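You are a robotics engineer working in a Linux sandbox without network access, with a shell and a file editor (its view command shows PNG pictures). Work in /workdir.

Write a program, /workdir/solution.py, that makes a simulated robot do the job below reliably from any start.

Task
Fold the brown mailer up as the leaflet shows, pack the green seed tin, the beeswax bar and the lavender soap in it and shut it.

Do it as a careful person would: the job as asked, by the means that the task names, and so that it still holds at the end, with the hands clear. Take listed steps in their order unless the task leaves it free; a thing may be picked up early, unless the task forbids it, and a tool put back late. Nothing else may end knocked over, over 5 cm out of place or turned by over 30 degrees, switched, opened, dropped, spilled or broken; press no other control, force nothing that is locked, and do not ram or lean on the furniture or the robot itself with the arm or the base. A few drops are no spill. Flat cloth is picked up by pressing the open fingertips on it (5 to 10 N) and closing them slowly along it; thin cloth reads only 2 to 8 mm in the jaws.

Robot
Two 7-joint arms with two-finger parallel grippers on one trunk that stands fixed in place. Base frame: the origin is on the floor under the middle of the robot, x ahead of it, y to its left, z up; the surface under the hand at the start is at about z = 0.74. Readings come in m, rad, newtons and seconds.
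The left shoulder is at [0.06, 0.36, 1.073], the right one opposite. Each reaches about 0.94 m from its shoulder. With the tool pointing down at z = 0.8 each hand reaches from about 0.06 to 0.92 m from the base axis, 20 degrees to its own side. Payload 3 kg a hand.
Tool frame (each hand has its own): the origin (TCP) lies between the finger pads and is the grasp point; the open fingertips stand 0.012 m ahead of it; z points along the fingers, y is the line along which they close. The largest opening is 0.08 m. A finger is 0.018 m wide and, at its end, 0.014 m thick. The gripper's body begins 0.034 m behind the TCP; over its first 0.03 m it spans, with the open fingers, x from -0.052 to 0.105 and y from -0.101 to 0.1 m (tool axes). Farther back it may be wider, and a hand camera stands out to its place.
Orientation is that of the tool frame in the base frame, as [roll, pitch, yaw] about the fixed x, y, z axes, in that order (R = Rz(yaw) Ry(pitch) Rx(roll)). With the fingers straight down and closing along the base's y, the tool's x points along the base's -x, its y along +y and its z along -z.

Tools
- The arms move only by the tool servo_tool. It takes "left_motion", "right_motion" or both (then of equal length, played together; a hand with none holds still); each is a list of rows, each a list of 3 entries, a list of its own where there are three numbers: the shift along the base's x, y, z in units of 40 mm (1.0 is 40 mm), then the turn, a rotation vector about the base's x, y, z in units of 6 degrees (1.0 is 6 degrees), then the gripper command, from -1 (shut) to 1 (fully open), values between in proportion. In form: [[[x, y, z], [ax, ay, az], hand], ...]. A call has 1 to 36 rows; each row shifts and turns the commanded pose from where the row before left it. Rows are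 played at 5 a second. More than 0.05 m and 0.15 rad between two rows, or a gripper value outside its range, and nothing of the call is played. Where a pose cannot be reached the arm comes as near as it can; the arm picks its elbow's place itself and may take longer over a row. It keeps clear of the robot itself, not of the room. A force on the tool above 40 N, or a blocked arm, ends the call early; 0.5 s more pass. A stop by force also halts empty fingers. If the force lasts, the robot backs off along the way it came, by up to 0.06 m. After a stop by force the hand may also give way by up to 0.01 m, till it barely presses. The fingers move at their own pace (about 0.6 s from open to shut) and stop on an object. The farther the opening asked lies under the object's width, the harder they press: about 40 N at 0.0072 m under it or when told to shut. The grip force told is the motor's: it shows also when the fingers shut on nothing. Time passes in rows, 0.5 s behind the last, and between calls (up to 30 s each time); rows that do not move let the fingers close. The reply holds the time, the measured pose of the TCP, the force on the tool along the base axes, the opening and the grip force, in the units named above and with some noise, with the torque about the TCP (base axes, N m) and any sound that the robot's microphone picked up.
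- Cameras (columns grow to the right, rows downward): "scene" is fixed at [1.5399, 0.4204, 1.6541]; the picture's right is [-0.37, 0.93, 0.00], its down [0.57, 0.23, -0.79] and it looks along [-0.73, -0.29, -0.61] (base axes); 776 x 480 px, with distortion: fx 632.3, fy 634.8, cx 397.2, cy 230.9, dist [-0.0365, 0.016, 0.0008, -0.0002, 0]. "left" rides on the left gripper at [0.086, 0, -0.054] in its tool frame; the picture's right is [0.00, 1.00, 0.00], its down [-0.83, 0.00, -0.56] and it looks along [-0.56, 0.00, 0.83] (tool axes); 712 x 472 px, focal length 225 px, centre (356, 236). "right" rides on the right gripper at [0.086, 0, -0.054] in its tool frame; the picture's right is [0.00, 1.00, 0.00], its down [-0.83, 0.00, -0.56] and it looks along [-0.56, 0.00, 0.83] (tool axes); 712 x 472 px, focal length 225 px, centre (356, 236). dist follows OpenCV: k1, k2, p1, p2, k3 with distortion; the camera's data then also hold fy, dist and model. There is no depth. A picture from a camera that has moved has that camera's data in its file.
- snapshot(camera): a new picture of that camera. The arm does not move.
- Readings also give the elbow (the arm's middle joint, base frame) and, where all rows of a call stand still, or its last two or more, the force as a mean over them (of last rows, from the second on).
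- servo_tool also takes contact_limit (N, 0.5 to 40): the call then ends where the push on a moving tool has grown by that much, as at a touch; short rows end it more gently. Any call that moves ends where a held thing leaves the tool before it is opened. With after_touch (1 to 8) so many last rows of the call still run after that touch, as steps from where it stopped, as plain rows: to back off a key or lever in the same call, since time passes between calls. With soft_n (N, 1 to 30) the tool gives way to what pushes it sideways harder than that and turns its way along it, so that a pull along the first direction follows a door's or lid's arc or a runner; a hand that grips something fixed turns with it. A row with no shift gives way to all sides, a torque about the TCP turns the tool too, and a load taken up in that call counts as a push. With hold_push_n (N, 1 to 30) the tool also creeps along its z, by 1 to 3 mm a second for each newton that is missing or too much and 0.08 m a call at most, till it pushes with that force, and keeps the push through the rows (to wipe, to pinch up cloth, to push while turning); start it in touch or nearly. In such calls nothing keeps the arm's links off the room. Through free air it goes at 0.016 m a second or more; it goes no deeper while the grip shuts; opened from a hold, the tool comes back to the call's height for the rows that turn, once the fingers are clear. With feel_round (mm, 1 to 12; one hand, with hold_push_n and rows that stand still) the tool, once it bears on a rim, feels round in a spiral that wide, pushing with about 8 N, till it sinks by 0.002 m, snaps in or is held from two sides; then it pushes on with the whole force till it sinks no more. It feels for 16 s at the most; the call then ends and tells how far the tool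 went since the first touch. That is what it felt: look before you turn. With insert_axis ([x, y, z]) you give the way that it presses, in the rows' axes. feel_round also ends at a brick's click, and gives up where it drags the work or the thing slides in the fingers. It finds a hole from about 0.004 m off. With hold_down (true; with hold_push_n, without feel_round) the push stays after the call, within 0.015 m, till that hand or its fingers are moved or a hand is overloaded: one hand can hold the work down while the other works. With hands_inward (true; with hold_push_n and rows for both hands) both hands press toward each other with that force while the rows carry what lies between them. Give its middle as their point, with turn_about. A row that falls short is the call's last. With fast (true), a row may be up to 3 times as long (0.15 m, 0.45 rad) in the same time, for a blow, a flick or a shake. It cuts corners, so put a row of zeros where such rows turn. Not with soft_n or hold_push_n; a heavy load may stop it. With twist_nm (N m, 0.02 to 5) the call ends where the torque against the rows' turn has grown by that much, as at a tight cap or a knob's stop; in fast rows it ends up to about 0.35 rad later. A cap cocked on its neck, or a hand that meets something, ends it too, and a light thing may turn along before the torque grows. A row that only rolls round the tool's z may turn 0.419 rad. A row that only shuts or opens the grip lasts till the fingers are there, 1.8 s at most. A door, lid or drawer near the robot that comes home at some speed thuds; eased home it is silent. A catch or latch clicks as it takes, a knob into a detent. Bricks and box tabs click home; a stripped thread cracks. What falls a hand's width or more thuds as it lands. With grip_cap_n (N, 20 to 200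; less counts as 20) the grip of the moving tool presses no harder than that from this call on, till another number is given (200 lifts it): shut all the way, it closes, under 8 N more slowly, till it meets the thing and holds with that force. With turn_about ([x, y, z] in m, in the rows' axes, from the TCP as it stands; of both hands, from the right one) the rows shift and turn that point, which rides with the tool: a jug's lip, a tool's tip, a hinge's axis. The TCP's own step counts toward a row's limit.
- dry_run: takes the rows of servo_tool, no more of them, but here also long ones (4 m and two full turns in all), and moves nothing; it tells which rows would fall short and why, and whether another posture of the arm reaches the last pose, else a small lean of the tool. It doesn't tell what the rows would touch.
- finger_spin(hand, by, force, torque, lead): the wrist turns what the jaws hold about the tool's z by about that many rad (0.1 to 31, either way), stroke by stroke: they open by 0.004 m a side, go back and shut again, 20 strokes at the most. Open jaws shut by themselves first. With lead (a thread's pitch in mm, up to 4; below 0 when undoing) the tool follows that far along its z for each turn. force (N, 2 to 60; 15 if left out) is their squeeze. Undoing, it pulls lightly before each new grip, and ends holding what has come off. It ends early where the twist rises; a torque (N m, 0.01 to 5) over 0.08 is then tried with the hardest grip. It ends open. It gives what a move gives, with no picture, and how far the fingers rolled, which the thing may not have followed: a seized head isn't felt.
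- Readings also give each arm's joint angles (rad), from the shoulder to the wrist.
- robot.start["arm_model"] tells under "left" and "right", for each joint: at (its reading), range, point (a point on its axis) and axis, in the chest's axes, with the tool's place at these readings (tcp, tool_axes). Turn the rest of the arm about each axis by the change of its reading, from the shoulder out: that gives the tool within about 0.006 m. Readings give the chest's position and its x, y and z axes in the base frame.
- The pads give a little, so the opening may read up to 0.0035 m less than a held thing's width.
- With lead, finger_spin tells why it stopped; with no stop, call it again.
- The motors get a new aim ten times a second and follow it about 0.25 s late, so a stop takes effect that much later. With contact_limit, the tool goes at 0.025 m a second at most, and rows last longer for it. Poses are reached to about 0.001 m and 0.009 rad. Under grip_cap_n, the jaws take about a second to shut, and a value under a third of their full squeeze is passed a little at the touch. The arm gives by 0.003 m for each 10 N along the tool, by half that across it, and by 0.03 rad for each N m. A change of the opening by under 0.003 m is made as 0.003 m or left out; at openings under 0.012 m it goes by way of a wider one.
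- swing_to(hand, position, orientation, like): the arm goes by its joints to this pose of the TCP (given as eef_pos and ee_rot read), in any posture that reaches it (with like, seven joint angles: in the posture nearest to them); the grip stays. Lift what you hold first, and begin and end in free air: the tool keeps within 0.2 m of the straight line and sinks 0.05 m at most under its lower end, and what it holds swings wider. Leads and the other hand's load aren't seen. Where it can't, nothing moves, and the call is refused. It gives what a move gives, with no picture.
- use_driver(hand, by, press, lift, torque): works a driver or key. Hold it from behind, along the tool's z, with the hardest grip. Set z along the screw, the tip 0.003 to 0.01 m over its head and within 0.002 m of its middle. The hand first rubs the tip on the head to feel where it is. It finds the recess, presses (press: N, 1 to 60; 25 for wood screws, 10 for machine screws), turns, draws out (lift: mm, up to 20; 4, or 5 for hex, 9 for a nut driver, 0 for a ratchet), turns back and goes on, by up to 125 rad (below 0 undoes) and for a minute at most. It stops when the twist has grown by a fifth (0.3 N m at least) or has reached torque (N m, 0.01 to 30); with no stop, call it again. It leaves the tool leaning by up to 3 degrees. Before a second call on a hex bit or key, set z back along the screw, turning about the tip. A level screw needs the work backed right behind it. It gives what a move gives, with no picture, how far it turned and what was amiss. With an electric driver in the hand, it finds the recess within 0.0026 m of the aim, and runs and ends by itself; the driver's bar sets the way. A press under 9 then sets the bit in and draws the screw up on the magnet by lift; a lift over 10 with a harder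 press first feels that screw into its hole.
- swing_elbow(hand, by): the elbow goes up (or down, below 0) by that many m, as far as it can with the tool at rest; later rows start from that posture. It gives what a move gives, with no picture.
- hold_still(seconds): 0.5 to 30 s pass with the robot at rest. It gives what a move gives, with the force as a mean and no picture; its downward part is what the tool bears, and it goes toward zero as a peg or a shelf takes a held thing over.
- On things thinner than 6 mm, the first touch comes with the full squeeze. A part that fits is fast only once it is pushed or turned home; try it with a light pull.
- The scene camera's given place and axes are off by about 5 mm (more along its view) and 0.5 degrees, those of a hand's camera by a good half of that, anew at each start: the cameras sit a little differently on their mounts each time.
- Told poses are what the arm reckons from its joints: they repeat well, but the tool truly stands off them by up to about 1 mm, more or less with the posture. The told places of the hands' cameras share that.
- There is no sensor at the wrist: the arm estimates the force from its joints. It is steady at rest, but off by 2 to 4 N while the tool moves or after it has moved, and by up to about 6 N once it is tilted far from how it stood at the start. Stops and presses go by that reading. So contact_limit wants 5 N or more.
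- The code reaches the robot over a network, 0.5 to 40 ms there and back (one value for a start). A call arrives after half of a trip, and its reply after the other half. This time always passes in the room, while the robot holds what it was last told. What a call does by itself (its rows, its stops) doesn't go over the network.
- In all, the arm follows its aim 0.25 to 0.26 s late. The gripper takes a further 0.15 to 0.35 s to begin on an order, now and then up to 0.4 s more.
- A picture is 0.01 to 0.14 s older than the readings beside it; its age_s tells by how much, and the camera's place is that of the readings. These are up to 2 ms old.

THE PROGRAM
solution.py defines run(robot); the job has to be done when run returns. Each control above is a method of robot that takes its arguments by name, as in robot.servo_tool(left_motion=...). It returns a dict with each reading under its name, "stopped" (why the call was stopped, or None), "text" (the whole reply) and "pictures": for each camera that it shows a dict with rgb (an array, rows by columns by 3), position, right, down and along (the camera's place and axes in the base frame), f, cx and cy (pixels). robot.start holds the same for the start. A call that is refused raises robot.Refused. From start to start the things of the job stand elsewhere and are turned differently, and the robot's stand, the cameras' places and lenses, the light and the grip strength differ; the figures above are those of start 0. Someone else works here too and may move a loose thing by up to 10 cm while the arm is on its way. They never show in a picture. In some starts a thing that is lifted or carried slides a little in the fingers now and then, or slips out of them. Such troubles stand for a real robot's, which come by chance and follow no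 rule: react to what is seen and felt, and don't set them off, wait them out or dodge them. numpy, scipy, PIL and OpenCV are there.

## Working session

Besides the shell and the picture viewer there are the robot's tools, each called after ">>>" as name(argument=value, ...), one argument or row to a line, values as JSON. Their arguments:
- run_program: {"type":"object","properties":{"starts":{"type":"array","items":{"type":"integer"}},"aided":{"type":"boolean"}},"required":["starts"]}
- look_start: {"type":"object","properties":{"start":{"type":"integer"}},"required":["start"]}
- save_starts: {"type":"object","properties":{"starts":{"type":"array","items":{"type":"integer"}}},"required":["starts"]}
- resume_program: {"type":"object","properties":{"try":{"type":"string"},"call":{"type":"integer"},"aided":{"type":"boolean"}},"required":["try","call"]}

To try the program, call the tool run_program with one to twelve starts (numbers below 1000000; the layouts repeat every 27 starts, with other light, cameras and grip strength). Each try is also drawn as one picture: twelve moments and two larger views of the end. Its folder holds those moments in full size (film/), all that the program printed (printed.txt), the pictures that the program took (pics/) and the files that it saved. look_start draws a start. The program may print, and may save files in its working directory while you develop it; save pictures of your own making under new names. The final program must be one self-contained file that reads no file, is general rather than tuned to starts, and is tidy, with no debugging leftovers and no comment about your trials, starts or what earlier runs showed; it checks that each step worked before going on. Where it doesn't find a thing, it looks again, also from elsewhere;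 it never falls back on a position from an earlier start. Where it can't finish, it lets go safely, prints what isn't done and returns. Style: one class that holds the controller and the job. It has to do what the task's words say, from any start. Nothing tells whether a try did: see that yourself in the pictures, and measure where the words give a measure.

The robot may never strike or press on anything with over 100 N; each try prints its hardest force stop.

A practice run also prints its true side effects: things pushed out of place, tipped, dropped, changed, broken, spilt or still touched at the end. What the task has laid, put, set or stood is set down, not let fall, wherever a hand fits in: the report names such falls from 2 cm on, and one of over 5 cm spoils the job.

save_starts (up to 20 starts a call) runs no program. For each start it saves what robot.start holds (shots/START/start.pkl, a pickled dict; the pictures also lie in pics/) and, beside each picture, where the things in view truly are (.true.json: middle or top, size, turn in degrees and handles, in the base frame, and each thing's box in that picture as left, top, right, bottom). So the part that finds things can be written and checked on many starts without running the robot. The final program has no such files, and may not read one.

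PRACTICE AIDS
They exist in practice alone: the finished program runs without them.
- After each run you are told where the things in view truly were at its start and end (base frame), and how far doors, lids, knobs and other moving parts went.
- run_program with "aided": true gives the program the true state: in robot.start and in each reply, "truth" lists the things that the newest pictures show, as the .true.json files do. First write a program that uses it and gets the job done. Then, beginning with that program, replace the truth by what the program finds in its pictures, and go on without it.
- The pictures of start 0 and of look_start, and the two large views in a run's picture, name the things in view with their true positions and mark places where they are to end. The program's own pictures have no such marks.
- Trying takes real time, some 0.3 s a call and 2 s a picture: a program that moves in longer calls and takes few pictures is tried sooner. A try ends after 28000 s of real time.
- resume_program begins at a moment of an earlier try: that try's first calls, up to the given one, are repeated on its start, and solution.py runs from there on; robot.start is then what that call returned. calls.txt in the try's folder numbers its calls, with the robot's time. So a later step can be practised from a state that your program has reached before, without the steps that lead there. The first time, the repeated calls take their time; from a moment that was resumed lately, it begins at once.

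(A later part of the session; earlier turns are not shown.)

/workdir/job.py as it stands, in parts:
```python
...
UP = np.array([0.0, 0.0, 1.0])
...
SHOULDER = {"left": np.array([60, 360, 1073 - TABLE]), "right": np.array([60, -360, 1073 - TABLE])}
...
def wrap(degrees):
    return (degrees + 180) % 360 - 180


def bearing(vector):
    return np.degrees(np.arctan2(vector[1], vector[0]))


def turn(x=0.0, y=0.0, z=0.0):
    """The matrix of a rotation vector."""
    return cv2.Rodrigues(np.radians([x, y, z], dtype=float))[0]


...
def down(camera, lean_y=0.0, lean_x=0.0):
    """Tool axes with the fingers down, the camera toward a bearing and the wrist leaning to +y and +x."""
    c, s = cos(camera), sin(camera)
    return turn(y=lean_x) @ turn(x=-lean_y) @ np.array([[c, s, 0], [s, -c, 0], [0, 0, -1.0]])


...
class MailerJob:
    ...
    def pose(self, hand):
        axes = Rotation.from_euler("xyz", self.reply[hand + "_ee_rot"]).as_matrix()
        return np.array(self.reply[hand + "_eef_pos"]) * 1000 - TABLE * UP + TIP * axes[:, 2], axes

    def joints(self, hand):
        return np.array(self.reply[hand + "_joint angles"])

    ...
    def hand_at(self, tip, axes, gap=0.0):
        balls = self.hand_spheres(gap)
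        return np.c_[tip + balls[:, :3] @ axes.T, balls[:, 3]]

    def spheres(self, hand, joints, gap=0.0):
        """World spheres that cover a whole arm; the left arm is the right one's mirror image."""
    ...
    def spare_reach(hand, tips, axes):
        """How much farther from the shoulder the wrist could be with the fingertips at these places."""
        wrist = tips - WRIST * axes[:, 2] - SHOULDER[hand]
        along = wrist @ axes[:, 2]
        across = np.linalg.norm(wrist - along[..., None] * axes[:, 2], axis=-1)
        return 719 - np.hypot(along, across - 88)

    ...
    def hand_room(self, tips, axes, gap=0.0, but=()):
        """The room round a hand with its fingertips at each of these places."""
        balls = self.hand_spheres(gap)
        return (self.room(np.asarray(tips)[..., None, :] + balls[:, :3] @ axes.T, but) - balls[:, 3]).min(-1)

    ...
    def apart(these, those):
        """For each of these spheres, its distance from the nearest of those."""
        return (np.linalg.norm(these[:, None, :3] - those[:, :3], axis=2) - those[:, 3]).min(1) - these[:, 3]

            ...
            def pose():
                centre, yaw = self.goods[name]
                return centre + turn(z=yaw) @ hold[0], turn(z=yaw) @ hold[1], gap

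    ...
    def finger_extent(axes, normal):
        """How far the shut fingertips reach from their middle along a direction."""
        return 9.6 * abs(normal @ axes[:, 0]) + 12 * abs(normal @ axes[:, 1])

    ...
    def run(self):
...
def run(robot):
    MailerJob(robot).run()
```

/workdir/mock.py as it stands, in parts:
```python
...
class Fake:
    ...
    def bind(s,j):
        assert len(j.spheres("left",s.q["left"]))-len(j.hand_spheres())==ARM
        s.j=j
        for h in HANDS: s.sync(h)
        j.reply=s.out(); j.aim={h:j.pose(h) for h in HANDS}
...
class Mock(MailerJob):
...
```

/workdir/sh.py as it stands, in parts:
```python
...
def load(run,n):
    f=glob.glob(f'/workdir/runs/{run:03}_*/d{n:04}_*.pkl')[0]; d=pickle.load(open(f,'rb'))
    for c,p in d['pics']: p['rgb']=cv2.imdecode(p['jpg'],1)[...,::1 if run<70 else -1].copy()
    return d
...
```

>>> run_program(
  starts=[4,6,11,12,24,25],
  aided=true,
)

```text
start 4: the program ran to its end; ended at 8 s after 12 calls; force stops 0; side effects: none; picture: runs/070_start4/film.png
truly, at the start (base frame, m): brown mailer middle [0.632, 0.202, 0.741], turned -95.0 degrees; green seed tin middle [0.825, 0.456, 0.748], turned -132.0 degrees; brown mailer inside top [0.636, 0.201, 0.743], turned -95.0 degrees; beeswax bar middle [0.713, 0.502, 0.748], turned 57.0 degrees; lavender soap middle [0.784, -0.059, 0.749], turned -104.0 degrees; brown mailer right inner wall middle [0.617, 0.016, 0.741], turned to -0.0 degrees (shut 90.0, open 0.0); brown mailer right front ear middle [0.544, 0.096, 0.741], turned to -0.0 degrees (shut 90.0, open 0.0); brown mailer right wall top middle [0.619, 0.047, 0.741], turned to -0.0 degrees (shut 90.0, open 0.0); brown mailer right outer wall middle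 [0.622, 0.079, 0.741], turned to -0.0 degrees (shut 90.0, open 0.0); brown mailer left front ear middle [0.562, 0.32, 0.741], turned to -0.0 degrees (shut 90.0, open 0.0); brass wing nut middle [0.628, 0.585, 0.764], turned -90.0 degrees; brown mailer left inner wall middle [0.647, 0.387, 0.741], turned to -0.0 degrees (shut 90.0, open 0.0); oak stave middle [0.612, 0.667, 0.8], turned -180.0 degrees; brown mailer left wall top middle [0.644, 0.356, 0.741], turned to -0.0 degrees (shut 90.0, open 0.0); brown mailer left outer wall middle [0.642, 0.324, 0.741], turned to -0.0 degrees (shut 90.0, open 0.0); brass wing nut middle [0.68, 0.585, 0.764], turned -90.0 degrees
truly, at the end (base frame, m): brown mailer middle [0.632, 0.202, 0.741], turned -95.0 degrees; green seed tin middle [0.825, 0.456, 0.748], turned -132.0 degrees; brown mailer inside top [0.636, 0.201, 0.743], turned -95.0 degrees; beeswax bar middle [0.713, 0.502, 0.748], turned 57.0 degrees; lavender soap middle [0.784, -0.059, 0.749], turned -104.0 degrees; brown mailer left inner wall middle [0.647, 0.387, 0.741], turned to -0.0 degrees (shut 90.0, open 0.0); brown mailer right inner wall middle [0.617, 0.016, 0.741], turned to -0.0 degrees (shut 90.0, open 0.0); brown mailer left wall top middle [0.644, 0.356, 0.741], turned to -0.0 degrees (shut 90.0, open 0.0); brown mailer right wall top middle [0.619, 0.047, 0.741], turned to -0.0 degrees (shut 90.0, open 0.0); brown mailer left outer wall middle [0.642, 0.324, 0.741], turned to -0.0 degrees (shut 90.0, open 0.0); brown mailer right outer wall middle [0.622, 0.079, 0.741], turned to -0.0 degrees (shut 90.0, open 0.0); brown mailer right back ear middle [0.701, 0.083, 0.741], turned to 0.0 degrees (shut 90.0, open 0.0); black spacer tube middle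 [0.735, 0.585, 0.802], turned -90.0 degrees; brown mailer left back ear middle [0.72, 0.307, 0.741], turned to 0.0 degrees (shut 90.0, open 0.0); brown mailer left front ear middle [0.562, 0.32, 0.741], turned to -0.0 degrees (shut 90.0, open 0.0); black spacer tube middle [0.79, 0.585, 0.802], turned -90.0 degrees
truly, parts that move: brown mailer right inner wall turns from 90 (shut) to 0 (open) degrees: -0 at the start, -0 to -0 on the way, -0 at the end; brown mailer right front ear turns from 90 (shut) to 0 (open) degrees: -0 at the start, -0 to -0 on the way, -0 at the end; brown mailer right wall top turns from 90 (shut) to 0 (open) degrees: -0 at the start, -0 to -0 on the way, -0 at the end; brown mailer right outer wall turns from 90 (shut) to 0 (open) degrees: -0 at the start, -0 to -0 on the way, -0 at the end; brown mailer left front ear turns from 90 (shut) to 0 (open) degrees: -0 at the start, -0 to -0 on the way, -0 at the end; brown mailer left inner wall turns from 90 (shut) to 0 (open) degrees: -0 at the start, -0 to -0 on the way, -0 at the end; brown mailer left wall top turns from 90 (shut) to 0 (open) degrees: -0 at the start, -0 to -0 on the way, -0 at the end; brown mailer left outer wall turns from 90 (shut) to 0 (open) degrees: -0 at the start, -0 to -0 on the way, -0 at the end
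Not done: making room, laying the blank out, raising the front wall, creasing the back wall, standing both walls up, folding the ears in, folding the ears in, locking a side wall, locking a side wall, folding a wing, folding a wing, folding the tuck flap, packing the lavender soap, packing the green seed tin, packing the beeswax bar, shutting the lid

start 6: the program ran to its end; ended at 8 s after 12 calls; force stops 0; side effects: none; picture: runs/070_start6/film.png
truly, at the start (base frame, m): brown mailer middle [0.602, 0.033, 0.741], turned -178.0 degrees; green seed tin middle [0.805, -0.104, 0.748], turned -56.0 degrees; brown mailer inside top [0.602, 0.029, 0.743], turned -178.0 degrees; beeswax bar middle [0.908, 0.118, 0.748], turned -7.0 degrees; lavender soap middle [0.316, 0.066, 0.749], turned -48.0 degrees; brown mailer right lid wing middle [0.505, -0.13, 0.741], turned to 0.0 degrees (shut 90.0, open 0.0); brown mailer right front ear middle [0.487, 0.108, 0.741], turned to -0.0 degrees (shut 90.0, open 0.0); mailer leaflet middle [0.665, -0.342, 0.873], turned -178.0 degrees; brown mailer tuck flap middle [0.611, -0.201, 0.741], turned to -0.0 degrees (shut 90.0, open 0.0); brown mailer lid middle [0.608, -0.126, 0.741], turned to -0.0 degrees (shut 90.0, open 0.0); brown mailer front wall middle [0.599, 0.113, 0.741], turned to 0.0 degrees (shut 90.0, open 0.0); brown mailer right back ear middle [0.493, -0.05, 0.741], turned to 0.0 degrees (shut 90.0, open 0.0); brown mailer right outer wall middle [0.48, 0.029, 0.741], turned to -0.0 degrees (shut 90.0, open 0.0); brown mailer right wall top middle [0.448, 0.028, 0.741], turned to -0.0 degrees (shut 90.0, open 0.0); brown mailer right inner wall middle [0.416, 0.027, 0.741],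 turned to -0.0 degrees (shut 90.0, open 0.0); brown mailer back wall middle [0.605, -0.048, 0.741], turned to -0.0 degrees (shut 90.0, open 0.0)
truly, at the end (base frame, m): brown mailer middle [0.602, 0.033, 0.741], turned -178.0 degrees; green seed tin middle [0.805, -0.104, 0.748], turned -56.0 degrees; brown mailer inside top [0.602, 0.029, 0.743], turned -178.0 degrees; beeswax bar middle [0.908, 0.118, 0.748], turned -7.0 degrees; lavender soap middle [0.316, 0.066, 0.749], turned -48.0 degrees; mailer leaflet middle [0.665, -0.342, 0.873], turned -178.0 degrees; brown mailer tuck flap middle [0.611, -0.201, 0.741], turned to -0.0 degrees (shut 90.0, open 0.0); brown mailer lid middle [0.608, -0.126, 0.741], turned to -0.0 degrees (shut 90.0, open 0.0); brown mailer left front ear middle [0.712, 0.116, 0.741], turned to -0.0 degrees (shut 90.0, open 0.0); brown mailer left lid wing middle [0.711, -0.123, 0.741], turned to 0.0 degrees (shut 90.0, open 0.0); brown mailer front wall middle [0.599, 0.113, 0.741], turned to 0.0 degrees (shut 90.0, open 0.0); brown mailer back wall middle [0.605, -0.048, 0.741], turned to -0.0 degrees (shut 90.0, open 0.0); brown mailer left outer wall middle [0.725, 0.037, 0.741], turned to -0.0 degrees (shut 90.0, open 0.0); brown mailer right lid wing middle [0.505, -0.13, 0.741], turned to 0.0 degrees (shut 90.0, open 0.0); brown mailer left back ear middle [0.717, -0.042, 0.741], turned to 0.0 degrees (shut 90.0, open 0.0); brown mailer left wall top middle [0.757, 0.039, 0.741], turned to -0.0 degrees (shut 90.0, open 0.0)
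truly, parts that move: brown mailer right lid wing turns from 90 (shut) to 0 (open) degrees: 0 at the start, 0 to 0 on the way, 0 at the end; brown mailer right front ear turns from 90 (shut) to 0 (open) degrees: -0 at the start, -0 to -0 on the way, -0 at the end; brown mailer tuck flap turns from 90 (shut) to 0 (open) degrees: -0 at the start, -0 to -0 on the way, -0 at the end; brown mailer lid turns from 90 (shut) to 0 (open) degrees: -0 at the start, -0 to -0 on the way, -0 at the end; brown mailer front wall turns from 90 (shut) to 0 (open) degrees: 0 at the start, 0 to 0 on the way, 0 at the end; brown mailer right back ear turns from 90 (shut) to 0 (open) degrees: 0 at the start, 0 to 0 on the way, 0 at the end; brown mailer right outer wall turns from 90 (shut) to 0 (open) degrees: -0 at the start, -0 to -0 on the way, -0 at the end; brown mailer right wall top turns from 90 (shut) to 0 (open) degrees: -0 at the start, -0 to -0 on the way, -0 at the end
Not done: making room, laying the blank out, raising the front wall, creasing the back wall, standing both walls up, folding the ears in, folding the ears in, locking a side wall, locking a side wall, folding a wing, folding a wing, folding the tuck flap, packing the lavender soap, packing the green seed tin, packing the beeswax bar, shutting the lid

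start 11: the program ran to its end; ended at 8 s after 12 calls; force stops 0; side effects: none; picture: runs/070_start11/film.png
truly, at the start (base frame, m): brown mailer middle [0.576, 0.144, 0.741], turned 179.0 degrees; green seed tin middle [0.823, -0.004, 0.748], turned -89.0 degrees; brown mailer inside top [0.576, 0.14, 0.743], turned 179.0 degrees; beeswax bar middle [0.896, 0.141, 0.748], turned 151.0 degrees; lavender soap middle [0.303, 0.074, 0.749], turned 75.0 degrees; mailer leaflet middle [0.539, -0.228, 0.873], turned 173.0 degrees; brown mailer tuck flap middle [0.572, -0.09, 0.741], turned to -0.0 degrees (shut 90.0, open 0.0); brown mailer left lid wing middle [0.676, -0.017, 0.741], turned to 0.0 degrees (shut 90.0, open 0.0); brown mailer lid middle [0.573, -0.015, 0.741], turned to -0.0 degrees (shut 90.0, open 0.0); brown mailer left back ear middle [0.687, 0.063, 0.741], turned to 0.0 degrees (shut 90.0, open 0.0); brown mailer right lid wing middle [0.47, -0.014, 0.741], turned to 0.0 degrees (shut 90.0, open 0.0); brown mailer back wall middle [0.575, 0.063, 0.741], turned to -0.0 degrees (shut 90.0, open 0.0); brown mailer right front ear middle [0.465, 0.225, 0.741], turned to -0.0 degrees (shut 90.0, open 0.0); brown mailer front wall middle [0.577, 0.224, 0.741], turned to 0.0 degrees (shut 90.0, open 0.0); brown mailer right back ear middle [0.462, 0.067, 0.741], turned to 0.0 degrees (shut 90.0, open 0.0); brown mailer left outer wall middle [0.698, 0.142, 0.741], turned to -0.0 degrees (shut 90.0, open 0.0)
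truly, at the end (base frame, m): brown mailer middle [0.576, 0.144, 0.741], turned 179.0 degrees; green seed tin middle [0.823, -0.004, 0.748], turned -89.0 degrees; brown mailer inside top [0.576, 0.14, 0.743], turned 179.0 degrees; beeswax bar middle [0.896, 0.141, 0.748], turned 151.0 degrees; lavender soap middle [0.303, 0.074, 0.749], turned 75.0 degrees; mailer leaflet middle [0.539, -0.228, 0.873], turned 173.0 degrees; brown mailer tuck flap middle [0.572, -0.09, 0.741], turned to -0.0 degrees (shut 90.0, open 0.0); brown mailer left lid wing middle [0.676, -0.017, 0.741], turned to 0.0 degrees (shut 90.0, open 0.0); brown mailer front wall middle [0.577, 0.224, 0.741], turned to 0.0 degrees (shut 90.0, open 0.0); brown mailer lid middle [0.573, -0.015, 0.741], turned to -0.0 degrees (shut 90.0, open 0.0); brown mailer left front ear middle [0.69, 0.221, 0.741], turned to -0.0 degrees (shut 90.0, open 0.0); brown mailer back wall middle [0.575, 0.063, 0.741], turned to -0.0 degrees (shut 90.0, open 0.0); brown mailer left back ear middle [0.687, 0.063, 0.741], turned to 0.0 degrees (shut 90.0, open 0.0); brown mailer left outer wall middle [0.698, 0.142, 0.741], turned to -0.0 degrees (shut 90.0, open 0.0); brown mailer right lid wing middle [0.47, -0.014, 0.741], turned to 0.0 degrees (shut 90.0, open 0.0); brown mailer right front ear middle [0.465, 0.225, 0.741], turned to -0.0 degrees (shut 90.0, open 0.0)
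truly, parts that move: brown mailer tuck flap turns from 90 (shut) to 0 (open) degrees: -0 at the start, -0 to -0 on the way, -0 at the end; brown mailer left lid wing turns from 90 (shut) to 0 (open) degrees: 0 at the start, 0 to 0 on the way, 0 at the end; brown mailer lid turns from 90 (shut) to 0 (open) degrees: -0 at the start, -0 to -0 on the way, -0 at the end; brown mailer left back ear turns from 90 (shut) to 0 (open) degrees: 0 at the start, 0 to 0 on the way, 0 at the end; brown mailer right lid wing turns from 90 (shut) to 0 (open) degrees: 0 at the start, 0 to 0 on the way, 0 at the end; brown mailer back wall turns from 90 (shut) to 0 (open) degrees: -0 at the start, -0 to -0 on the way, -0 at the end; brown mailer right front ear turns from 90 (shut) to 0 (open) degrees: -0 at the start, -0 to -0 on the way, -0 at the end; brown mailer front wall turns from 90 (shut) to 0 (open) degrees: 0 at the start, 0 to 0 on the way, 0 at the end
Not done: making room, laying the blank out, raising the front wall, creasing the back wall, standing both walls up, folding the ears in, folding the ears in, locking a side wall, locking a side wall, folding a wing, folding a wing, folding the tuck flap, packing the lavender soap, packing the green seed tin, packing the beeswax bar, shutting the lid

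start 12: the program ran to its end; ended at 8 s after 12 calls; force stops 0; side effects: none; picture: runs/070_start12/film.png
truly, at the start (base frame, m): brown mailer middle [0.65, 0.282, 0.741], turned -72.0 degrees; green seed tin middle [0.644, 0.582, 0.748], turned 119.0 degrees; brown mailer inside top [0.654, 0.283, 0.743], turned -72.0 degrees; beeswax bar middle [0.755, 0.548, 0.748], turned 91.0 degrees; lavender soap middle [0.618, -0.024, 0.749], turned 4.0 degrees; brown mailer left front ear middle [0.54, 0.364, 0.741], turned to -0.0 degrees (shut 90.0, open 0.0); brown mailer left inner wall middle [0.592, 0.459, 0.741], turned to -0.0 degrees (shut 90.0, open 0.0); brown mailer left wall top middle [0.602, 0.429, 0.741], turned to -0.0 degrees (shut 90.0, open 0.0); brown mailer left outer wall middle [0.612, 0.398, 0.741], turned to -0.0 degrees (shut 90.0, open 0.0); brown mailer right front ear middle [0.61, 0.15, 0.741], turned to -0.0 degrees (shut 90.0, open 0.0); brown mailer front wall middle [0.574, 0.257, 0.741], turned to 0.0 degrees (shut 90.0, open 0.0); brown mailer right wall top middle [0.698, 0.135, 0.741], turned to -0.0 degrees (shut 90.0, open 0.0); brown mailer right inner wall middle [0.708, 0.105, 0.741], turned to -0.0 degrees (shut 90.0, open 0.0); brown mailer right outer wall middle [0.688, 0.165, 0.741], turned to -0.0 degrees (shut 90.0, open 0.0); brown mailer left back ear middle [0.69, 0.413, 0.741], turned to 0.0 degrees (shut 90.0, open 0.0); brown mailer right back ear middle [0.76, 0.199, 0.741], turned to 0.0 degrees (shut 90.0, open 0.0)
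truly, at the end (base frame, m): brown mailer middle [0.65, 0.282, 0.741], turned -72.0 degrees; green seed tin middle [0.644, 0.582, 0.748], turned 119.0 degrees; brown mailer inside top [0.654, 0.283, 0.743], turned -72.0 degrees; beeswax bar middle [0.755, 0.548, 0.748], turned 91.0 degrees; lavender soap middle [0.618, -0.024, 0.749], turned 4.0 degrees; brown mailer right inner wall middle [0.708, 0.105, 0.741], turned to -0.0 degrees (shut 90.0, open 0.0); brown mailer right wall top middle [0.698, 0.135, 0.741], turned to -0.0 degrees (shut 90.0, open 0.0); brown mailer right front ear middle [0.61, 0.15, 0.741], turned to -0.0 degrees (shut 90.0, open 0.0); brown mailer right outer wall middle [0.688, 0.165, 0.741], turned to -0.0 degrees (shut 90.0, open 0.0); brown mailer left inner wall middle [0.592, 0.459, 0.741], turned to -0.0 degrees (shut 90.0, open 0.0); brown mailer left back ear middle [0.69, 0.413, 0.741], turned to 0.0 degrees (shut 90.0, open 0.0); brown mailer left wall top middle [0.602, 0.429, 0.741], turned to -0.0 degrees (shut 90.0, open 0.0); black spacer tube middle [0.735, 0.685, 0.802], turned -90.0 degrees; brown mailer left outer wall middle [0.612, 0.398, 0.741], turned to -0.0 degrees (shut 90.0, open 0.0); brown mailer left lid wing middle [0.77, 0.429, 0.741], turned to 0.0 degrees (shut 90.0, open 0.0); brown mailer right back ear middle [0.76, 0.199, 0.741], turned to 0.0 degrees (shut 90.0, open 0.0)
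truly, parts that move: brown mailer left front ear turns from 90 (shut) to 0 (open) degrees: -0 at the start, -0 to -0 on the way, -0 at the end; brown mailer left inner wall turns from 90 (shut) to 0 (open) degrees: -0 at the start, -0 to -0 on the way, -0 at the end; brown mailer left wall top turns from 90 (shut) to 0 (open) degrees: -0 at the start, -0 to -0 on the way, -0 at the end; brown mailer left outer wall turns from 90 (shut) to 0 (open) degrees: -0 at the start, -0 to -0 on the way, -0 at the end; brown mailer right front ear turns from 90 (shut) to 0 (open) degrees: -0 at the start, -0 to -0 on the way, -0 at the end; brown mailer front wall turns from 90 (shut) to 0 (open) degrees: 0 at the start, 0 to 0 on the way, 0 at the end; brown mailer right wall top turns from 90 (shut) to 0 (open) degrees: -0 at the start, -0 to -0 on the way, -0 at the end; brown mailer right inner wall turns from 90 (shut) to 0 (open) degrees: -0 at the start, -0 to -0 on the way, -0 at the end
Not done: making room, laying the blank out, raising the front wall, creasing the back wall, standing both walls up, folding the ears in, folding the ears in, locking a side wall, locking a side wall, folding a wing, folding a wing, folding the tuck flap, packing the lavender soap, packing the green seed tin, packing the beeswax bar, shutting the lid

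start 24: the program ran to its end; ended at 8 s after 12 calls; force stops 0; side effects: none; picture: runs/070_start24/film.png
truly, at the start (base frame, m): brown mailer middle [0.573, -0.05, 0.741], turned 29.0 degrees; green seed tin middle [0.815, 0.108, 0.748], turned -62.0 degrees; brown mailer inside top [0.571, -0.047, 0.743], turned 29.0 degrees; beeswax bar middle [0.866, -0.021, 0.748], turned 130.0 degrees; lavender soap middle [0.274, 0.087, 0.749], turned 59.0 degrees; mailer leaflet middle [0.569, -0.328, 0.873], turned -169.0 degrees; brown mailer left front ear middle [0.512, -0.173, 0.741], turned to -0.0 degrees (shut 90.0, open 0.0); brown mailer left outer wall middle [0.465, -0.109, 0.741], turned to -0.0 degrees (shut 90.0, open 0.0); brown mailer left wall top middle [0.437, -0.124, 0.741], turned to -0.0 degrees (shut 90.0, open 0.0); brown mailer right lid wing middle [0.587, 0.14, 0.741], turned to 0.0 degrees (shut 90.0, open 0.0); brown mailer left inner wall middle [0.409, -0.14, 0.741], turned to -0.0 degrees (shut 90.0, open 0.0); brown mailer front wall middle [0.611, -0.12, 0.741], turned to 0.0 degrees (shut 90.0, open 0.0); brown mailer tuck flap middle [0.46, 0.156, 0.741], turned to -0.0 degrees (shut 90.0, open 0.0); brown mailer right back ear middle [0.633, 0.073, 0.741], turned to 0.0 degrees (shut 90.0, open 0.0); brown mailer lid middle [0.496, 0.09, 0.741], turned to -0.0 degrees (shut 90.0, open 0.0); brown mailer left back ear middle [0.436, -0.035, 0.741], turned to 0.0 degrees (shut 90.0, open 0.0)
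truly, at the end (base frame, m): brown mailer middle [0.573, -0.05, 0.741], turned 29.0 degrees; green seed tin middle [0.815, 0.108, 0.748], turned -62.0 degrees; brown mailer inside top [0.571, -0.047, 0.743], turned 29.0 degrees; beeswax bar middle [0.866, -0.021, 0.748], turned 130.0 degrees; lavender soap middle [0.274, 0.087, 0.749], turned 59.0 degrees; mailer leaflet middle [0.569, -0.328, 0.873], turned -169.0 degrees; brown mailer right lid wing middle [0.587, 0.14, 0.741], turned to 0.0 degrees (shut 90.0, open 0.0); brown mailer front wall middle [0.611, -0.12, 0.741], turned to 0.0 degrees (shut 90.0, open 0.0); brown mailer left front ear middle [0.512, -0.173, 0.741], turned to -0.0 degrees (shut 90.0, open 0.0); brown mailer right back ear middle [0.633, 0.073, 0.741], turned to 0.0 degrees (shut 90.0, open 0.0); brown mailer lid middle [0.496, 0.09, 0.741], turned to -0.0 degrees (shut 90.0, open 0.0); brown mailer tuck flap middle [0.46, 0.156, 0.741], turned to -0.0 degrees (shut 90.0, open 0.0); brown mailer left outer wall middle [0.465, -0.109, 0.741], turned to -0.0 degrees (shut 90.0, open 0.0); brown mailer back wall middle [0.534, 0.021, 0.741], turned to -0.0 degrees (shut 90.0, open 0.0); brown mailer right front ear middle [0.709, -0.065, 0.741], turned to -0.0 degrees (shut 90.0, open 0.0); brown mailer right outer wall middle [0.68, 0.009, 0.741], turned to -0.0 degrees (shut 90.0, open 0.0)
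truly, parts that move: brown mailer left front ear turns from 90 (shut) to 0 (open) degrees: -0 at the start, -0 to -0 on the way, -0 at the end; brown mailer left outer wall turns from 90 (shut) to 0 (open) degrees: -0 at the start, -0 to -0 on the way, -0 at the end; brown mailer left wall top turns from 90 (shut) to 0 (open) degrees: -0 at the start, -0 to -0 on the way, -0 at the end; brown mailer right lid wing turns from 90 (shut) to 0 (open) degrees: 0 at the start, 0 to 0 on the way, 0 at the end; brown mailer left inner wall turns from 90 (shut) to 0 (open) degrees: -0 at the start, -0 to -0 on the way, -0 at the end; brown mailer front wall turns from 90 (shut) to 0 (open) degrees: 0 at the start, 0 to 0 on the way, 0 at the end; brown mailer tuck flap turns from 90 (shut) to 0 (open) degrees: -0 at the start, -0 to -0 on the way, -0 at the end; brown mailer right back ear turns from 90 (shut) to 0 (open) degrees: 0 at the start, 0 to 0 on the way, 0 at the end
Not done: making room, laying the blank out, raising the front wall, creasing the back wall, standing both walls up, folding the ears in, folding the ears in, locking a side wall, locking a side wall, folding a wing, folding a wing, folding the tuck flap, packing the lavender soap, packing the green seed tin, packing the beeswax bar, shutting the lid

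start 25: the program ran to its end; ended at 9 s after 12 calls; force stops 0; side effects: none; picture: runs/070_start25/film.png
truly, at the start (base frame, m): brown mailer middle [0.589, 0.232, 0.741], turned 22.0 degrees; green seed tin middle [0.917, 0.14, 0.748], turned -47.0 degrees; brown mailer inside top [0.588, 0.236, 0.743], turned 22.0 degrees; beeswax bar middle [0.875, 0.278, 0.748], turned -87.0 degrees; lavender soap middle [0.344, 0.261, 0.749], turned -139.0 degrees; mailer leaflet middle [0.602, -0.114, 0.873], turned -177.0 degrees; brown mailer left lid wing middle [0.434, 0.342, 0.741], turned to 0.0 degrees (shut 90.0, open 0.0); brown mailer front wall middle [0.619, 0.158, 0.741], turned to 0.0 degrees (shut 90.0, open 0.0); brown mailer left front ear middle [0.514, 0.117, 0.741], turned to -0.0 degrees (shut 90.0, open 0.0); brown mailer left back ear middle [0.456, 0.264, 0.741], turned to 0.0 degrees (shut 90.0, open 0.0); brown mailer lid middle [0.53, 0.38, 0.741], turned to -0.0 degrees (shut 90.0, open 0.0); brown mailer tuck flap middle [0.502, 0.45, 0.741], turned to -0.0 degrees (shut 90.0, open 0.0); brown mailer right front ear middle [0.723, 0.2, 0.741], turned to -0.0 degrees (shut 90.0, open 0.0); brown mailer back wall middle [0.559, 0.307, 0.741], turned to -0.0 degrees (shut 90.0, open 0.0); brown mailer left outer wall middle [0.475, 0.187, 0.741], turned to -0.0 degrees (shut 90.0, open 0.0); brown mailer left wall top middle [0.445, 0.175, 0.741], turned to -0.0 degrees (shut 90.0, open 0.0)
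truly, at the end (base frame, m): brown mailer middle [0.589, 0.232, 0.741], turned 22.0 degrees; green seed tin middle [0.917, 0.14, 0.748], turned -47.0 degrees; brown mailer inside top [0.588, 0.236, 0.743], turned 22.0 degrees; beeswax bar middle [0.875, 0.278, 0.748], turned -87.0 degrees; lavender soap middle [0.344, 0.261, 0.749], turned -139.0 degrees; mailer leaflet middle [0.602, -0.114, 0.873], turned -177.0 degrees; brown mailer right lid wing middle [0.626, 0.419, 0.741], turned to 0.0 degrees (shut 90.0, open 0.0); brown mailer front wall middle [0.619, 0.158, 0.741], turned to 0.0 degrees (shut 90.0, open 0.0); brown mailer right back ear middle [0.664, 0.347, 0.741], turned to 0.0 degrees (shut 90.0, open 0.0); brown mailer left front ear middle [0.514, 0.117, 0.741], turned to -0.0 degrees (shut 90.0, open 0.0); brown mailer lid middle [0.53, 0.38, 0.741], turned to -0.0 degrees (shut 90.0, open 0.0); brown mailer tuck flap middle [0.502, 0.45, 0.741], turned to -0.0 degrees (shut 90.0, open 0.0); brown mailer right front ear middle [0.723, 0.2, 0.741], turned to -0.0 degrees (shut 90.0, open 0.0); brown mailer back wall middle [0.559, 0.307, 0.741], turned to -0.0 degrees (shut 90.0, open 0.0); brown mailer left outer wall middle [0.475, 0.187, 0.741], turned to -0.0 degrees (shut 90.0, open 0.0); brown mailer right outer wall middle [0.703, 0.278, 0.741], turned to -0.0 degrees (shut 90.0, open 0.0)
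truly, parts that move: brown mailer left lid wing turns from 90 (shut) to 0 (open) degrees: 0 at the start, 0 to 0 on the way, 0 at the end; brown mailer front wall turns from 90 (shut) to 0 (open) degrees: 0 at the start, 0 to 0 on the way, 0 at the end; brown mailer left front ear turns from 90 (shut) to 0 (open) degrees: -0 at the start, -0 to -0 on the way, -0 at the end; brown mailer left back ear turns from 90 (shut) to 0 (open) degrees: 0 at the start, 0 to 0 on the way, 0 at the end; brown mailer lid turns from 90 (shut) to 0 (open) degrees: -0 at the start, -0 to -0 on the way, -0 at the end; brown mailer tuck flap turns from 90 (shut) to 0 (open) degrees: -0 at the start, -0 to -0 on the way, -0 at the end; brown mailer right front ear turns from 90 (shut) to 0 (open) degrees: -0 at the start, -0 to -0 on the way, -0 at the end; brown mailer back wall turns from 90 (shut) to 0 (open) degrees: -0 at the start, -0 to -0 on the way, -0 at the end
Not done: making room, laying the blank out, raising the front wall, creasing the back wall, standing both walls up, folding the ears in, folding the ears in, locking a side wall, locking a side wall, folding a wing, folding a wing, folding the tuck flap, packing the lavender soap, packing the green seed tin, packing the beeswax bar, shutting the lid
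```

```bash
cd /workdir; for d in runs/070_*; do echo $d; grep "CALIB\|SEEK\|PLAN\|TROUBLE" $d/log.txt | sed 's/  */ /g; s/array//g; s/np.float64//g; s/np.int64//g' | cut -c1-250; done
```

```text
runs/070_start11
 CALIB [ 0. 2.4 -4.6 -0.2 -0.3 -0. ] [ 1.5 0.8 7.4 0. 0.2 -0.1] [-1.6 0.2 2.3 -0.2 -0.1 -0.1] err [0.2 0.4 0.1] scores [114.6 93.1 60.6 115.1 88.3 101. 108.7 88.7 100.7]
 12 SEEK green seed tin [823.8 -2.2 0. ] 91 ERR [0.8 1.8 0. ] 0 t0
 12 SEEK lavender soap [303.6 75.4 0. ] 75 ERR [0.6 1.4 0. ] 0 t0
 12 SEEK beeswax bar [896.7 141.2 0. ] 152 ERR [0.7 0.2 0. ] 1 t0
 PLAN (([560. , 144.8, 0. ]), (0)) from [ 576.2 144.8 -180.9] leaflet (([ 552., -130., 0.]), 172) err [ 0.8 -2.4 -873. ]
runs/070_start12
 CALIB [ 2.1 2.9 1.8 -0.3 0.3 -0.5] [-0.1 -1.8 3.7 -0.2 0.1 0.1] [ 0.1 -2.6 1.4 -0.2 -0. 0.2] err [ 0.4 -0.5 0.1] scores [105.9 92.3 95.4 105.7 93.4 99.8 105.2 92.6 117.1]
 12 SEEK green seed tin [643.9 581.2 0. ] 118 ERR [-0.1 -0.8 0. ] -1 t0
 12 SEEK lavender soap [617.5 -23.1 0. ] 4 ERR [-0.5 0.9 0. ] 0 t0
 12 SEEK beeswax bar [756.3 547.4 0. ] 91 ERR [ 1.3 -0.6 0. ] -0 t0
 PLAN (([644. , 125.5, 0. ]), (0)) from [650.4 281.5 -71.9] leaflet (([968., 182., 0.]), -90)
runs/070_start24
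 CALIB [ -1.8 1.2 -12.6 -0.4 0.1 0.4] [-0.4 3.2 -6.1 -0.1 0.1 -0.1] [-0.1 -0.3 1.3 0.1 -0.2 0.2] err [-1.5 -0.1 -0.2] scores [111.9 64.1 104.9 110.9 81.5 97.7 112.1 89.2 94.4]
 12 SEEK green seed tin [813.2 108.5 0. ] 118 ERR [-1.8 0.5 0. ] -0 t0
 12 SEEK lavender soap [273. 87.6 0. ] 59 ERR [-1. 0.6 0. ] -0 t0
 12 SEEK beeswax bar [863.9 -21.1 0. ] 131 ERR [-2.1 -0.1 0. ] 1 t0
 PLAN (([560. , 9.9, 0. ]), (0)) from [571.5 -50.1 28.7] leaflet (([ 552., -230., 0.]), -170) err [ -0.3 -3. -873. ]
runs/070_start25
 CALIB [-1.5 2.8 4.5 -0.7 -0.3 0.3] [-2.8 -2.7 0.6 -0.1 0.3 -0.3] [ 1.3 -0.8 2.6 0.1 0.2 0.1] err [-0.6 -0.4 -0.1] scores [123.3 98.3 67. 123.6 96.6 96.6 122.3 105.4 96.5]
 12 SEEK green seed tin [914.9 141. 0. ] 134 ERR [-2.1 1. 0. ] 1 t0
 12 SEEK lavender soap [343.5 260.9 0. ] 41 ERR [-0.5 -0.1 0. ] 0 t0
 12 SEEK beeswax bar [874. 277.6 0. ] 93 ERR [-1. -0.4 0. ] -0 t0
 PLAN (([512. , 231.8, 0. ]), (0)) from [588.6 231.8 21.7] leaflet (([600., -18., 0.]), -178) err [ -1.4 0.5 -873. ]
runs/070_start4
 CALIB [ 0.4 5.4 3.3 0.3 0. -0.1] [-1.2 0.3 -0.2 -0. -0.3 -0.1] [ 0.6 0.5 -0.7 -0.1 0.2 -0.1] err [-0.2 0.3 0.5] scores [105.4 107.4 103.1 107.7 109.3 102.8 107.2 105.3 103. ]
 12 SEEK green seed tin [823.9 457.1 0. ] 48 ERR [-1.1 1.1 0. ] 0 t0
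 12 SEEK lavender soap [784.5 -57.4 0. ] 77 ERR [0.5 1.6 0. ] 1 t0
 12 SEEK beeswax bar [712.4 503.4 0. ] 59 ERR [-0.6 1.4 0. ] 2 t0
 PLAN (([644. , 94.3, 0. ]), (0)) from [631.8 202.3 -94.5] leaflet (([984., 170., 0.]), -88)
runs/070_start6
 CALIB [-0.2 5.3 -0.2 0.4 -0.4 -0.1] [-1.4 -4.4 0.5 0. 0.1 0.3] [ 3. -3. 0.7 -0.1 -0.3 0.4] err [-1.2 0. 0.4] scores [109.7 100.9 108.3 109.8 96.8 102.6 95.9 99.6 97.1]
 12 SEEK green seed tin [ 804.5 -102. 0. ] 125 ERR [-0.5 2. 0. ] 1 t0
 12 SEEK lavender soap [314.6 64.8 0. ] 132 ERR [-1.4 -1.2 0. ] 0 t0
 12 SEEK beeswax bar [906.1 119.4 0. ] 174 ERR [-1.9 1.4 0. ] 1 t0
 PLAN (([560. , 33.2, 0. ]), (0)) from [ 601. 33.2 -177.7] leaflet (([ 664., -246., 0.]), -178) err [ -2.4 0.5 -873. ]
```

```bash
cd /workdir; python3 mock.py -v -tlaying 6 2>&1 | head -30 | cut -c1-200; python3 mock.py -v -tlaying 25 2>&1 | head | cut -c1-200; python3 mock.py -v -tlaying 24 2>&1 | head -22 | cut -c1-200; diff bak/src_069/f_fold.py src/f_fold.py | head -30
```

```text
 6 finding the things     [ 602.   33. -178.] c3 0s 
 6 making room            [ 602.   33. -178.] c35 5s 
    l [520. 233. 315.] cam 111 lean 18 [  16.  -23.    0.  236.   37.   99. -126.] travel:487<park:511<lay_out:1233
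    r [603.  -4.  73.] cam -90 lean 8 [  50.   62.    6.  188.   15.   57. -114.] travel:487<lay_out:1235
    r [603.  -4.  73.] cam -90 lean 8 [  50.   62.    6.  188.   15.   57. -114.] travel:496<lay_out:1235
    r [603.  -4.   9.] cam -90 lean 8 [  50.   75.    7.  184.   16.   48. -116.] lay_out:1238
    r [603.  -4.   2.] cam -90 lean 8 [  50.   77.    7.  184.   16.   47. -116.] press:438<lay_out:1239
    r [603.  -4.  -1.] cam -90 lean 8 [  50.   78.    7.  183.   16.   46. -116.] press:438<lay_out:1239
    r [553.  81.  -1.] cam -90 lean 8 [  66.   80.    6.  179.   15.   46. -100.] lay_out:1244
 6 laying the blank out   [ 559.  107. -178.] c7 0s  FAIL no edge of the blank is in reach push_round:1278<lay_out:1242 NOTDONE
 6 == calls 45 looks 7 robot 91s cpu 5s
25 finding the things     [589. 232.  22.] c3 0s 
25 making room            [589. 232.  22.] c36 5s 
    r [520.  32. 315.] cam -111 lean 18 [ 60.   8.   5. 204.  33.  86. -77.] travel:487<park:511<lay_out:1233
25 laying the blank out   [589. 232.  22.] c1 0s  FAIL no free way for the left hand travel:498<lay_out:1235 NOTDONE
25 == calls 40 looks 4 robot 80s cpu 6s
24 finding the things     [573. -50.  29.] c3 0s 
24 making room            [573. -50.  29.] c22 7s 
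    l [513. 150. 315.] cam 111 lean 18 [  33.  -19.    2.  233.   38.   92. -110.] travel:487<park:511<lay_out:1233
    r [ 331. -148.  450.] cam -32 lean 42 [ 267.  164. -226.  254.   62.  137. -260.] travel:485<lay_out:1235
    r [555. -18. 450.] cam -90 lean 8 [  52.    7.    5.  166.   12.  133. -103.] travel:487<lay_out:1235
    r [555. -18.  73.] cam -90 lean 8 [  52.   51.    7.  208.   18.   48. -115.] travel:496<lay_out:1235
    r [555. -18.   9.] cam -90 lean 8 [  52.   66.    8.  204.   19.   37. -117.] lay_out:1238
    r [555. -18.   2.] cam -90 lean 8 [  52.   68.    8.  203.   19.   36. -117.] press:438<lay_out:1239
    r [555. -18.  -1.] cam -90 lean 8 [  52.   69.    8.  203.   19.   36. -117.] press:438<lay_out:1239
    r [547.  43.  -1.] cam -90 lean 8 [  62.   74.    6.  192.   18.   41. -106.] lay_out:1244
    l [513. 150. 350.] cam 111 lean 18 [  32.  -23.    2.  228.   36.  101. -106.] travel:485<push_round:1281<lay_out:1242
    l [364. 147. 350.] cam 90 lean 0 [ 61. -57.  -0. 254.  -0. 117. -96.] travel:487<push_round:1281<lay_out:1242
    l [364. 147.  51.] cam 90 lean 0 [ 61.  16.  -0. 280.   0.  19. -96.] travel:496<push_round:1281<lay_out:1242
    l [450. 228.  91.] cam 90 lean 0 [  27.    9.    5.  269.   -1.   36. -123.] push_round:1282<lay_out:1242
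    r [547.  43.  60.] cam -90 lean 8 [  63.   60.    5.  196.   17.   50. -105.] lift_off:445<lay_out:1248
    l [493. 201. 315.] cam 111 lean 18 [  26.  -29.   -1.  243.   37.   96. -118.] travel:487<park:511<lay_out:1249
    r [ 493. -199.  315.] cam -111 lean 18 [  26.  -29.   -1.  243.   37.   96. -118.] travel:487<park:511<lay_out:1249
24 laying the blank out   [553.   1.   0.] c15 1s joint=0[r1 travel:485<lay_out:1235] miss=-52[travel:485<lay_out:1235]
24 raising the front wall [553.   1.   0.] c17 0s 
24 creasing the back wall [553.   1.   0.] c20 1s 
24 standing both walls up [553.   1.   0.] c21 1s 
24 folding the ears in    [ 601.   73. -110.] c31 2s 
123c123,127
<         stop = self.go(hand, *[raised(pose, 7) for pose in way], way[-1], step=14, sweep=4)
---
>         try:
>             stop = self.go(hand, *[raised(pose, 7) for pose in way], way[-1], step=14, sweep=4)
>         finally:
>             by = turn_between(axes, self.pose(hand)[1])[2]
>             self.state[:3] = *(self.pose(hand)[0] + turn(z=by) @ (start - tip))[:2], self.yaw + by
126d129
<         self.state[:3] = *place[:2], self.yaw + by
170a174
>                 self.look()
433,434c437,438
<         self.expect({("outer", side): 90, ("top", side): 90, ("inner", side): 90, "front": 88, "back": 88,
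<                      ("front ear", side): 90, ("back ear", side): 90})
---
>         square = {(part, side): 90 for part in ("outer", "top", "inner", "front ear", "back ear")}
>         self.expect({**square, "front": 89, "back": 89})
437a442,444
>         if 80 < self.angle(("outer", side)) < 104:
>             self.expect(square)
>             self.locked.update(square)
508c515
<         self.expect({"lid": 45, "tuck": 78})
---
>         self.expect({"lid": 52, "tuck": 62})
510c517
<         self.look()
---
>         self.look("lid", "tuck")
```

```bash
cd /workdir; cat > dbg.py <<'E'
from mock import *
import job; job.print=lambda *a:None
n=int(sys.argv[1]); Fake.trace=(); Fake.step=''
r=Fake(pickle.load(open(f'shots/{n}/start.pkl','rb'))); j=Mock(r); j.n=n; j.looks=0; j.verbose=0; r.bind(j); j.run(); self=j
print(j.goods, j.leaflet, j.state[:3])
pin = self.pose("right")[0] * (1, 1, 0); other = self.spheres("right", self.joints("right"))
for sense in (1,-1):
  for (point, normal, most), camera in itertools.product((((188, -47), (0, -1), 70), ((-188, 47), (0, 1), 70), ((81, 224), (1, 0), 45),((-72, -108.7), (0, -1), 60), ((-137, -74), (-1, 0), 40)), (60, 90, 120)):
    p0=point
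    point, normal = (np.array([sense * x, y, 0]) @ turn(z=-self.yaw) for x, y in (point, normal)); arm = self.centre + point - pin; axes=down(camera)
    tip = pin + (arm + normal * self.finger_extent(axes, normal)) + 1.2 * UP; balls = np.vstack([self.hand_at(tip + rise * UP, axes) for rise in (0, 100)])
    if abs(wrap(bearing(tip - pin) - camera)) < 75: print(sense,p0,camera,np.array([np.cross(normal, arm)[2] * sense, bearing(tip-pin), wrap(bearing(tip - pin) - bearing(pin - SHOULDER["left"]) - 20), self.spare_reach("left", tip, axes), self.hand_room(tip, axes), self.apart(balls, other).min()]))
E
python3 dbg.py 6; python3 dbg.py 11
```

```text
 6 laying the blank out   [ 559.  107. -178.] c7 0s  FAIL no edge of the blank is in reach push_round:1278<lay_out:1242 NOTDONE
{'green seed tin': (array([ 368., -130.,    0.]), -116.0), 'lavender soap': (array([288., 126.,   0.]), -48.0), 'beeswax bar': (array([284.,  38.,   0.]), -7.0)} (array([ 662., -246.,    0.]), -178.0) [ 559.  107. -178.]
1 (188, -47) 90 [182. 158. 167. 416.  29.  19.]
1 (188, -47) 120 [182. 156. 166. 418.  29.  20.]
1 (-188, 47) 60 [194.  -8.   1.  43. 170.   7.]
1 (-72, -108.7) 60 [-78.  64.  74. 214. 264.  71.]
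1 (-72, -108.7) 90 [-78.  64.  73. 213. 233.  70.]
1 (-72, -108.7) 120 [-78.  64.  74. 214. 229.  45.]
1 (-137, -74) 60 [100.  34.  44. 125. 214.  62.]
1 (-137, -74) 90 [100.  35.  44. 128. 206.  63.]
-1 (188, -47) 60 [194.  26.  36.  88. 178.  76.]
-1 (188, -47) 90 [194.  25.  35.  87. 166.  60.]
-1 (-188, 47) 120 [ 182. -167. -158.  342.   32.  -52.]
-1 (-72, -108.7) 60 [-66. 116. 125. 347. 148.  41.]
-1 (-72, -108.7) 90 [-66. 116. 126. 346. 118.  63.]
-1 (-72, -108.7) 120 [-66. 116. 125. 347. 103.  51.]
-1 (-137, -74) 90 [100. 147. 157. 394.  44.  18.]
-1 (-137, -74) 120 [100. 148. 157. 396.  33.  18.]
11 laying the blank out   [561. 218. 179.] c7 0s  FAIL no edge of the blank is in reach push_round:1278<lay_out:1242 NOTDONE
{'green seed tin': (array([256.,  -2.,   0.]), -89.0), 'lavender soap': (array([303.,  74.,   0.]), 75.0), 'beeswax bar': (array([352.,   2.,   0.]), 241.0)} (array([ 551., -132.,    0.]), 173.0) [561. 218. 179.]
1 (188, -47) 90 [185. 155. 154. 458. 138.  42.]
1 (188, -47) 120 [185. 154. 152. 458. 122.  40.]
1 (-188, 47) 60 [191. -11. -13.  79. 174.  -2.]
1 (-72, -108.7) 60 [-75.  62.  61. 219. 286.  69.]
1 (-72, -108.7) 90 [-75.  62.  60. 219. 274.  70.]
1 (-72, -108.7) 120 [-75.  62.  61. 219. 286.  42.]
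1 (-137, -74) 60 [100.  32.  31. 138. 206.  56.]
1 (-137, -74) 90 [100.  32.  31. 141. 198.  59.]
-1 (188, -47) 60 [191.  24.  22. 102. 170.  71.]
-1 (188, -47) 90 [191.  22.  21. 101. 162.  51.]
-1 (-188, 47) 120 [ 185. -170. -172.  415.   31.  -34.]
-1 (-72, -108.7) 60 [-69. 114. 113. 358. 242.  44.]
-1 (-72, -108.7) 90 [-69. 115. 113. 358. 235.  65.]
-1 (-72, -108.7) 120 [-69. 114. 113. 358. 207.  67.]
-1 (-137, -74) 90 [100. 145. 143. 426. 166.  39.]
-1 (-137, -74) 120 [100. 145. 144. 429. 140.  41.]
```

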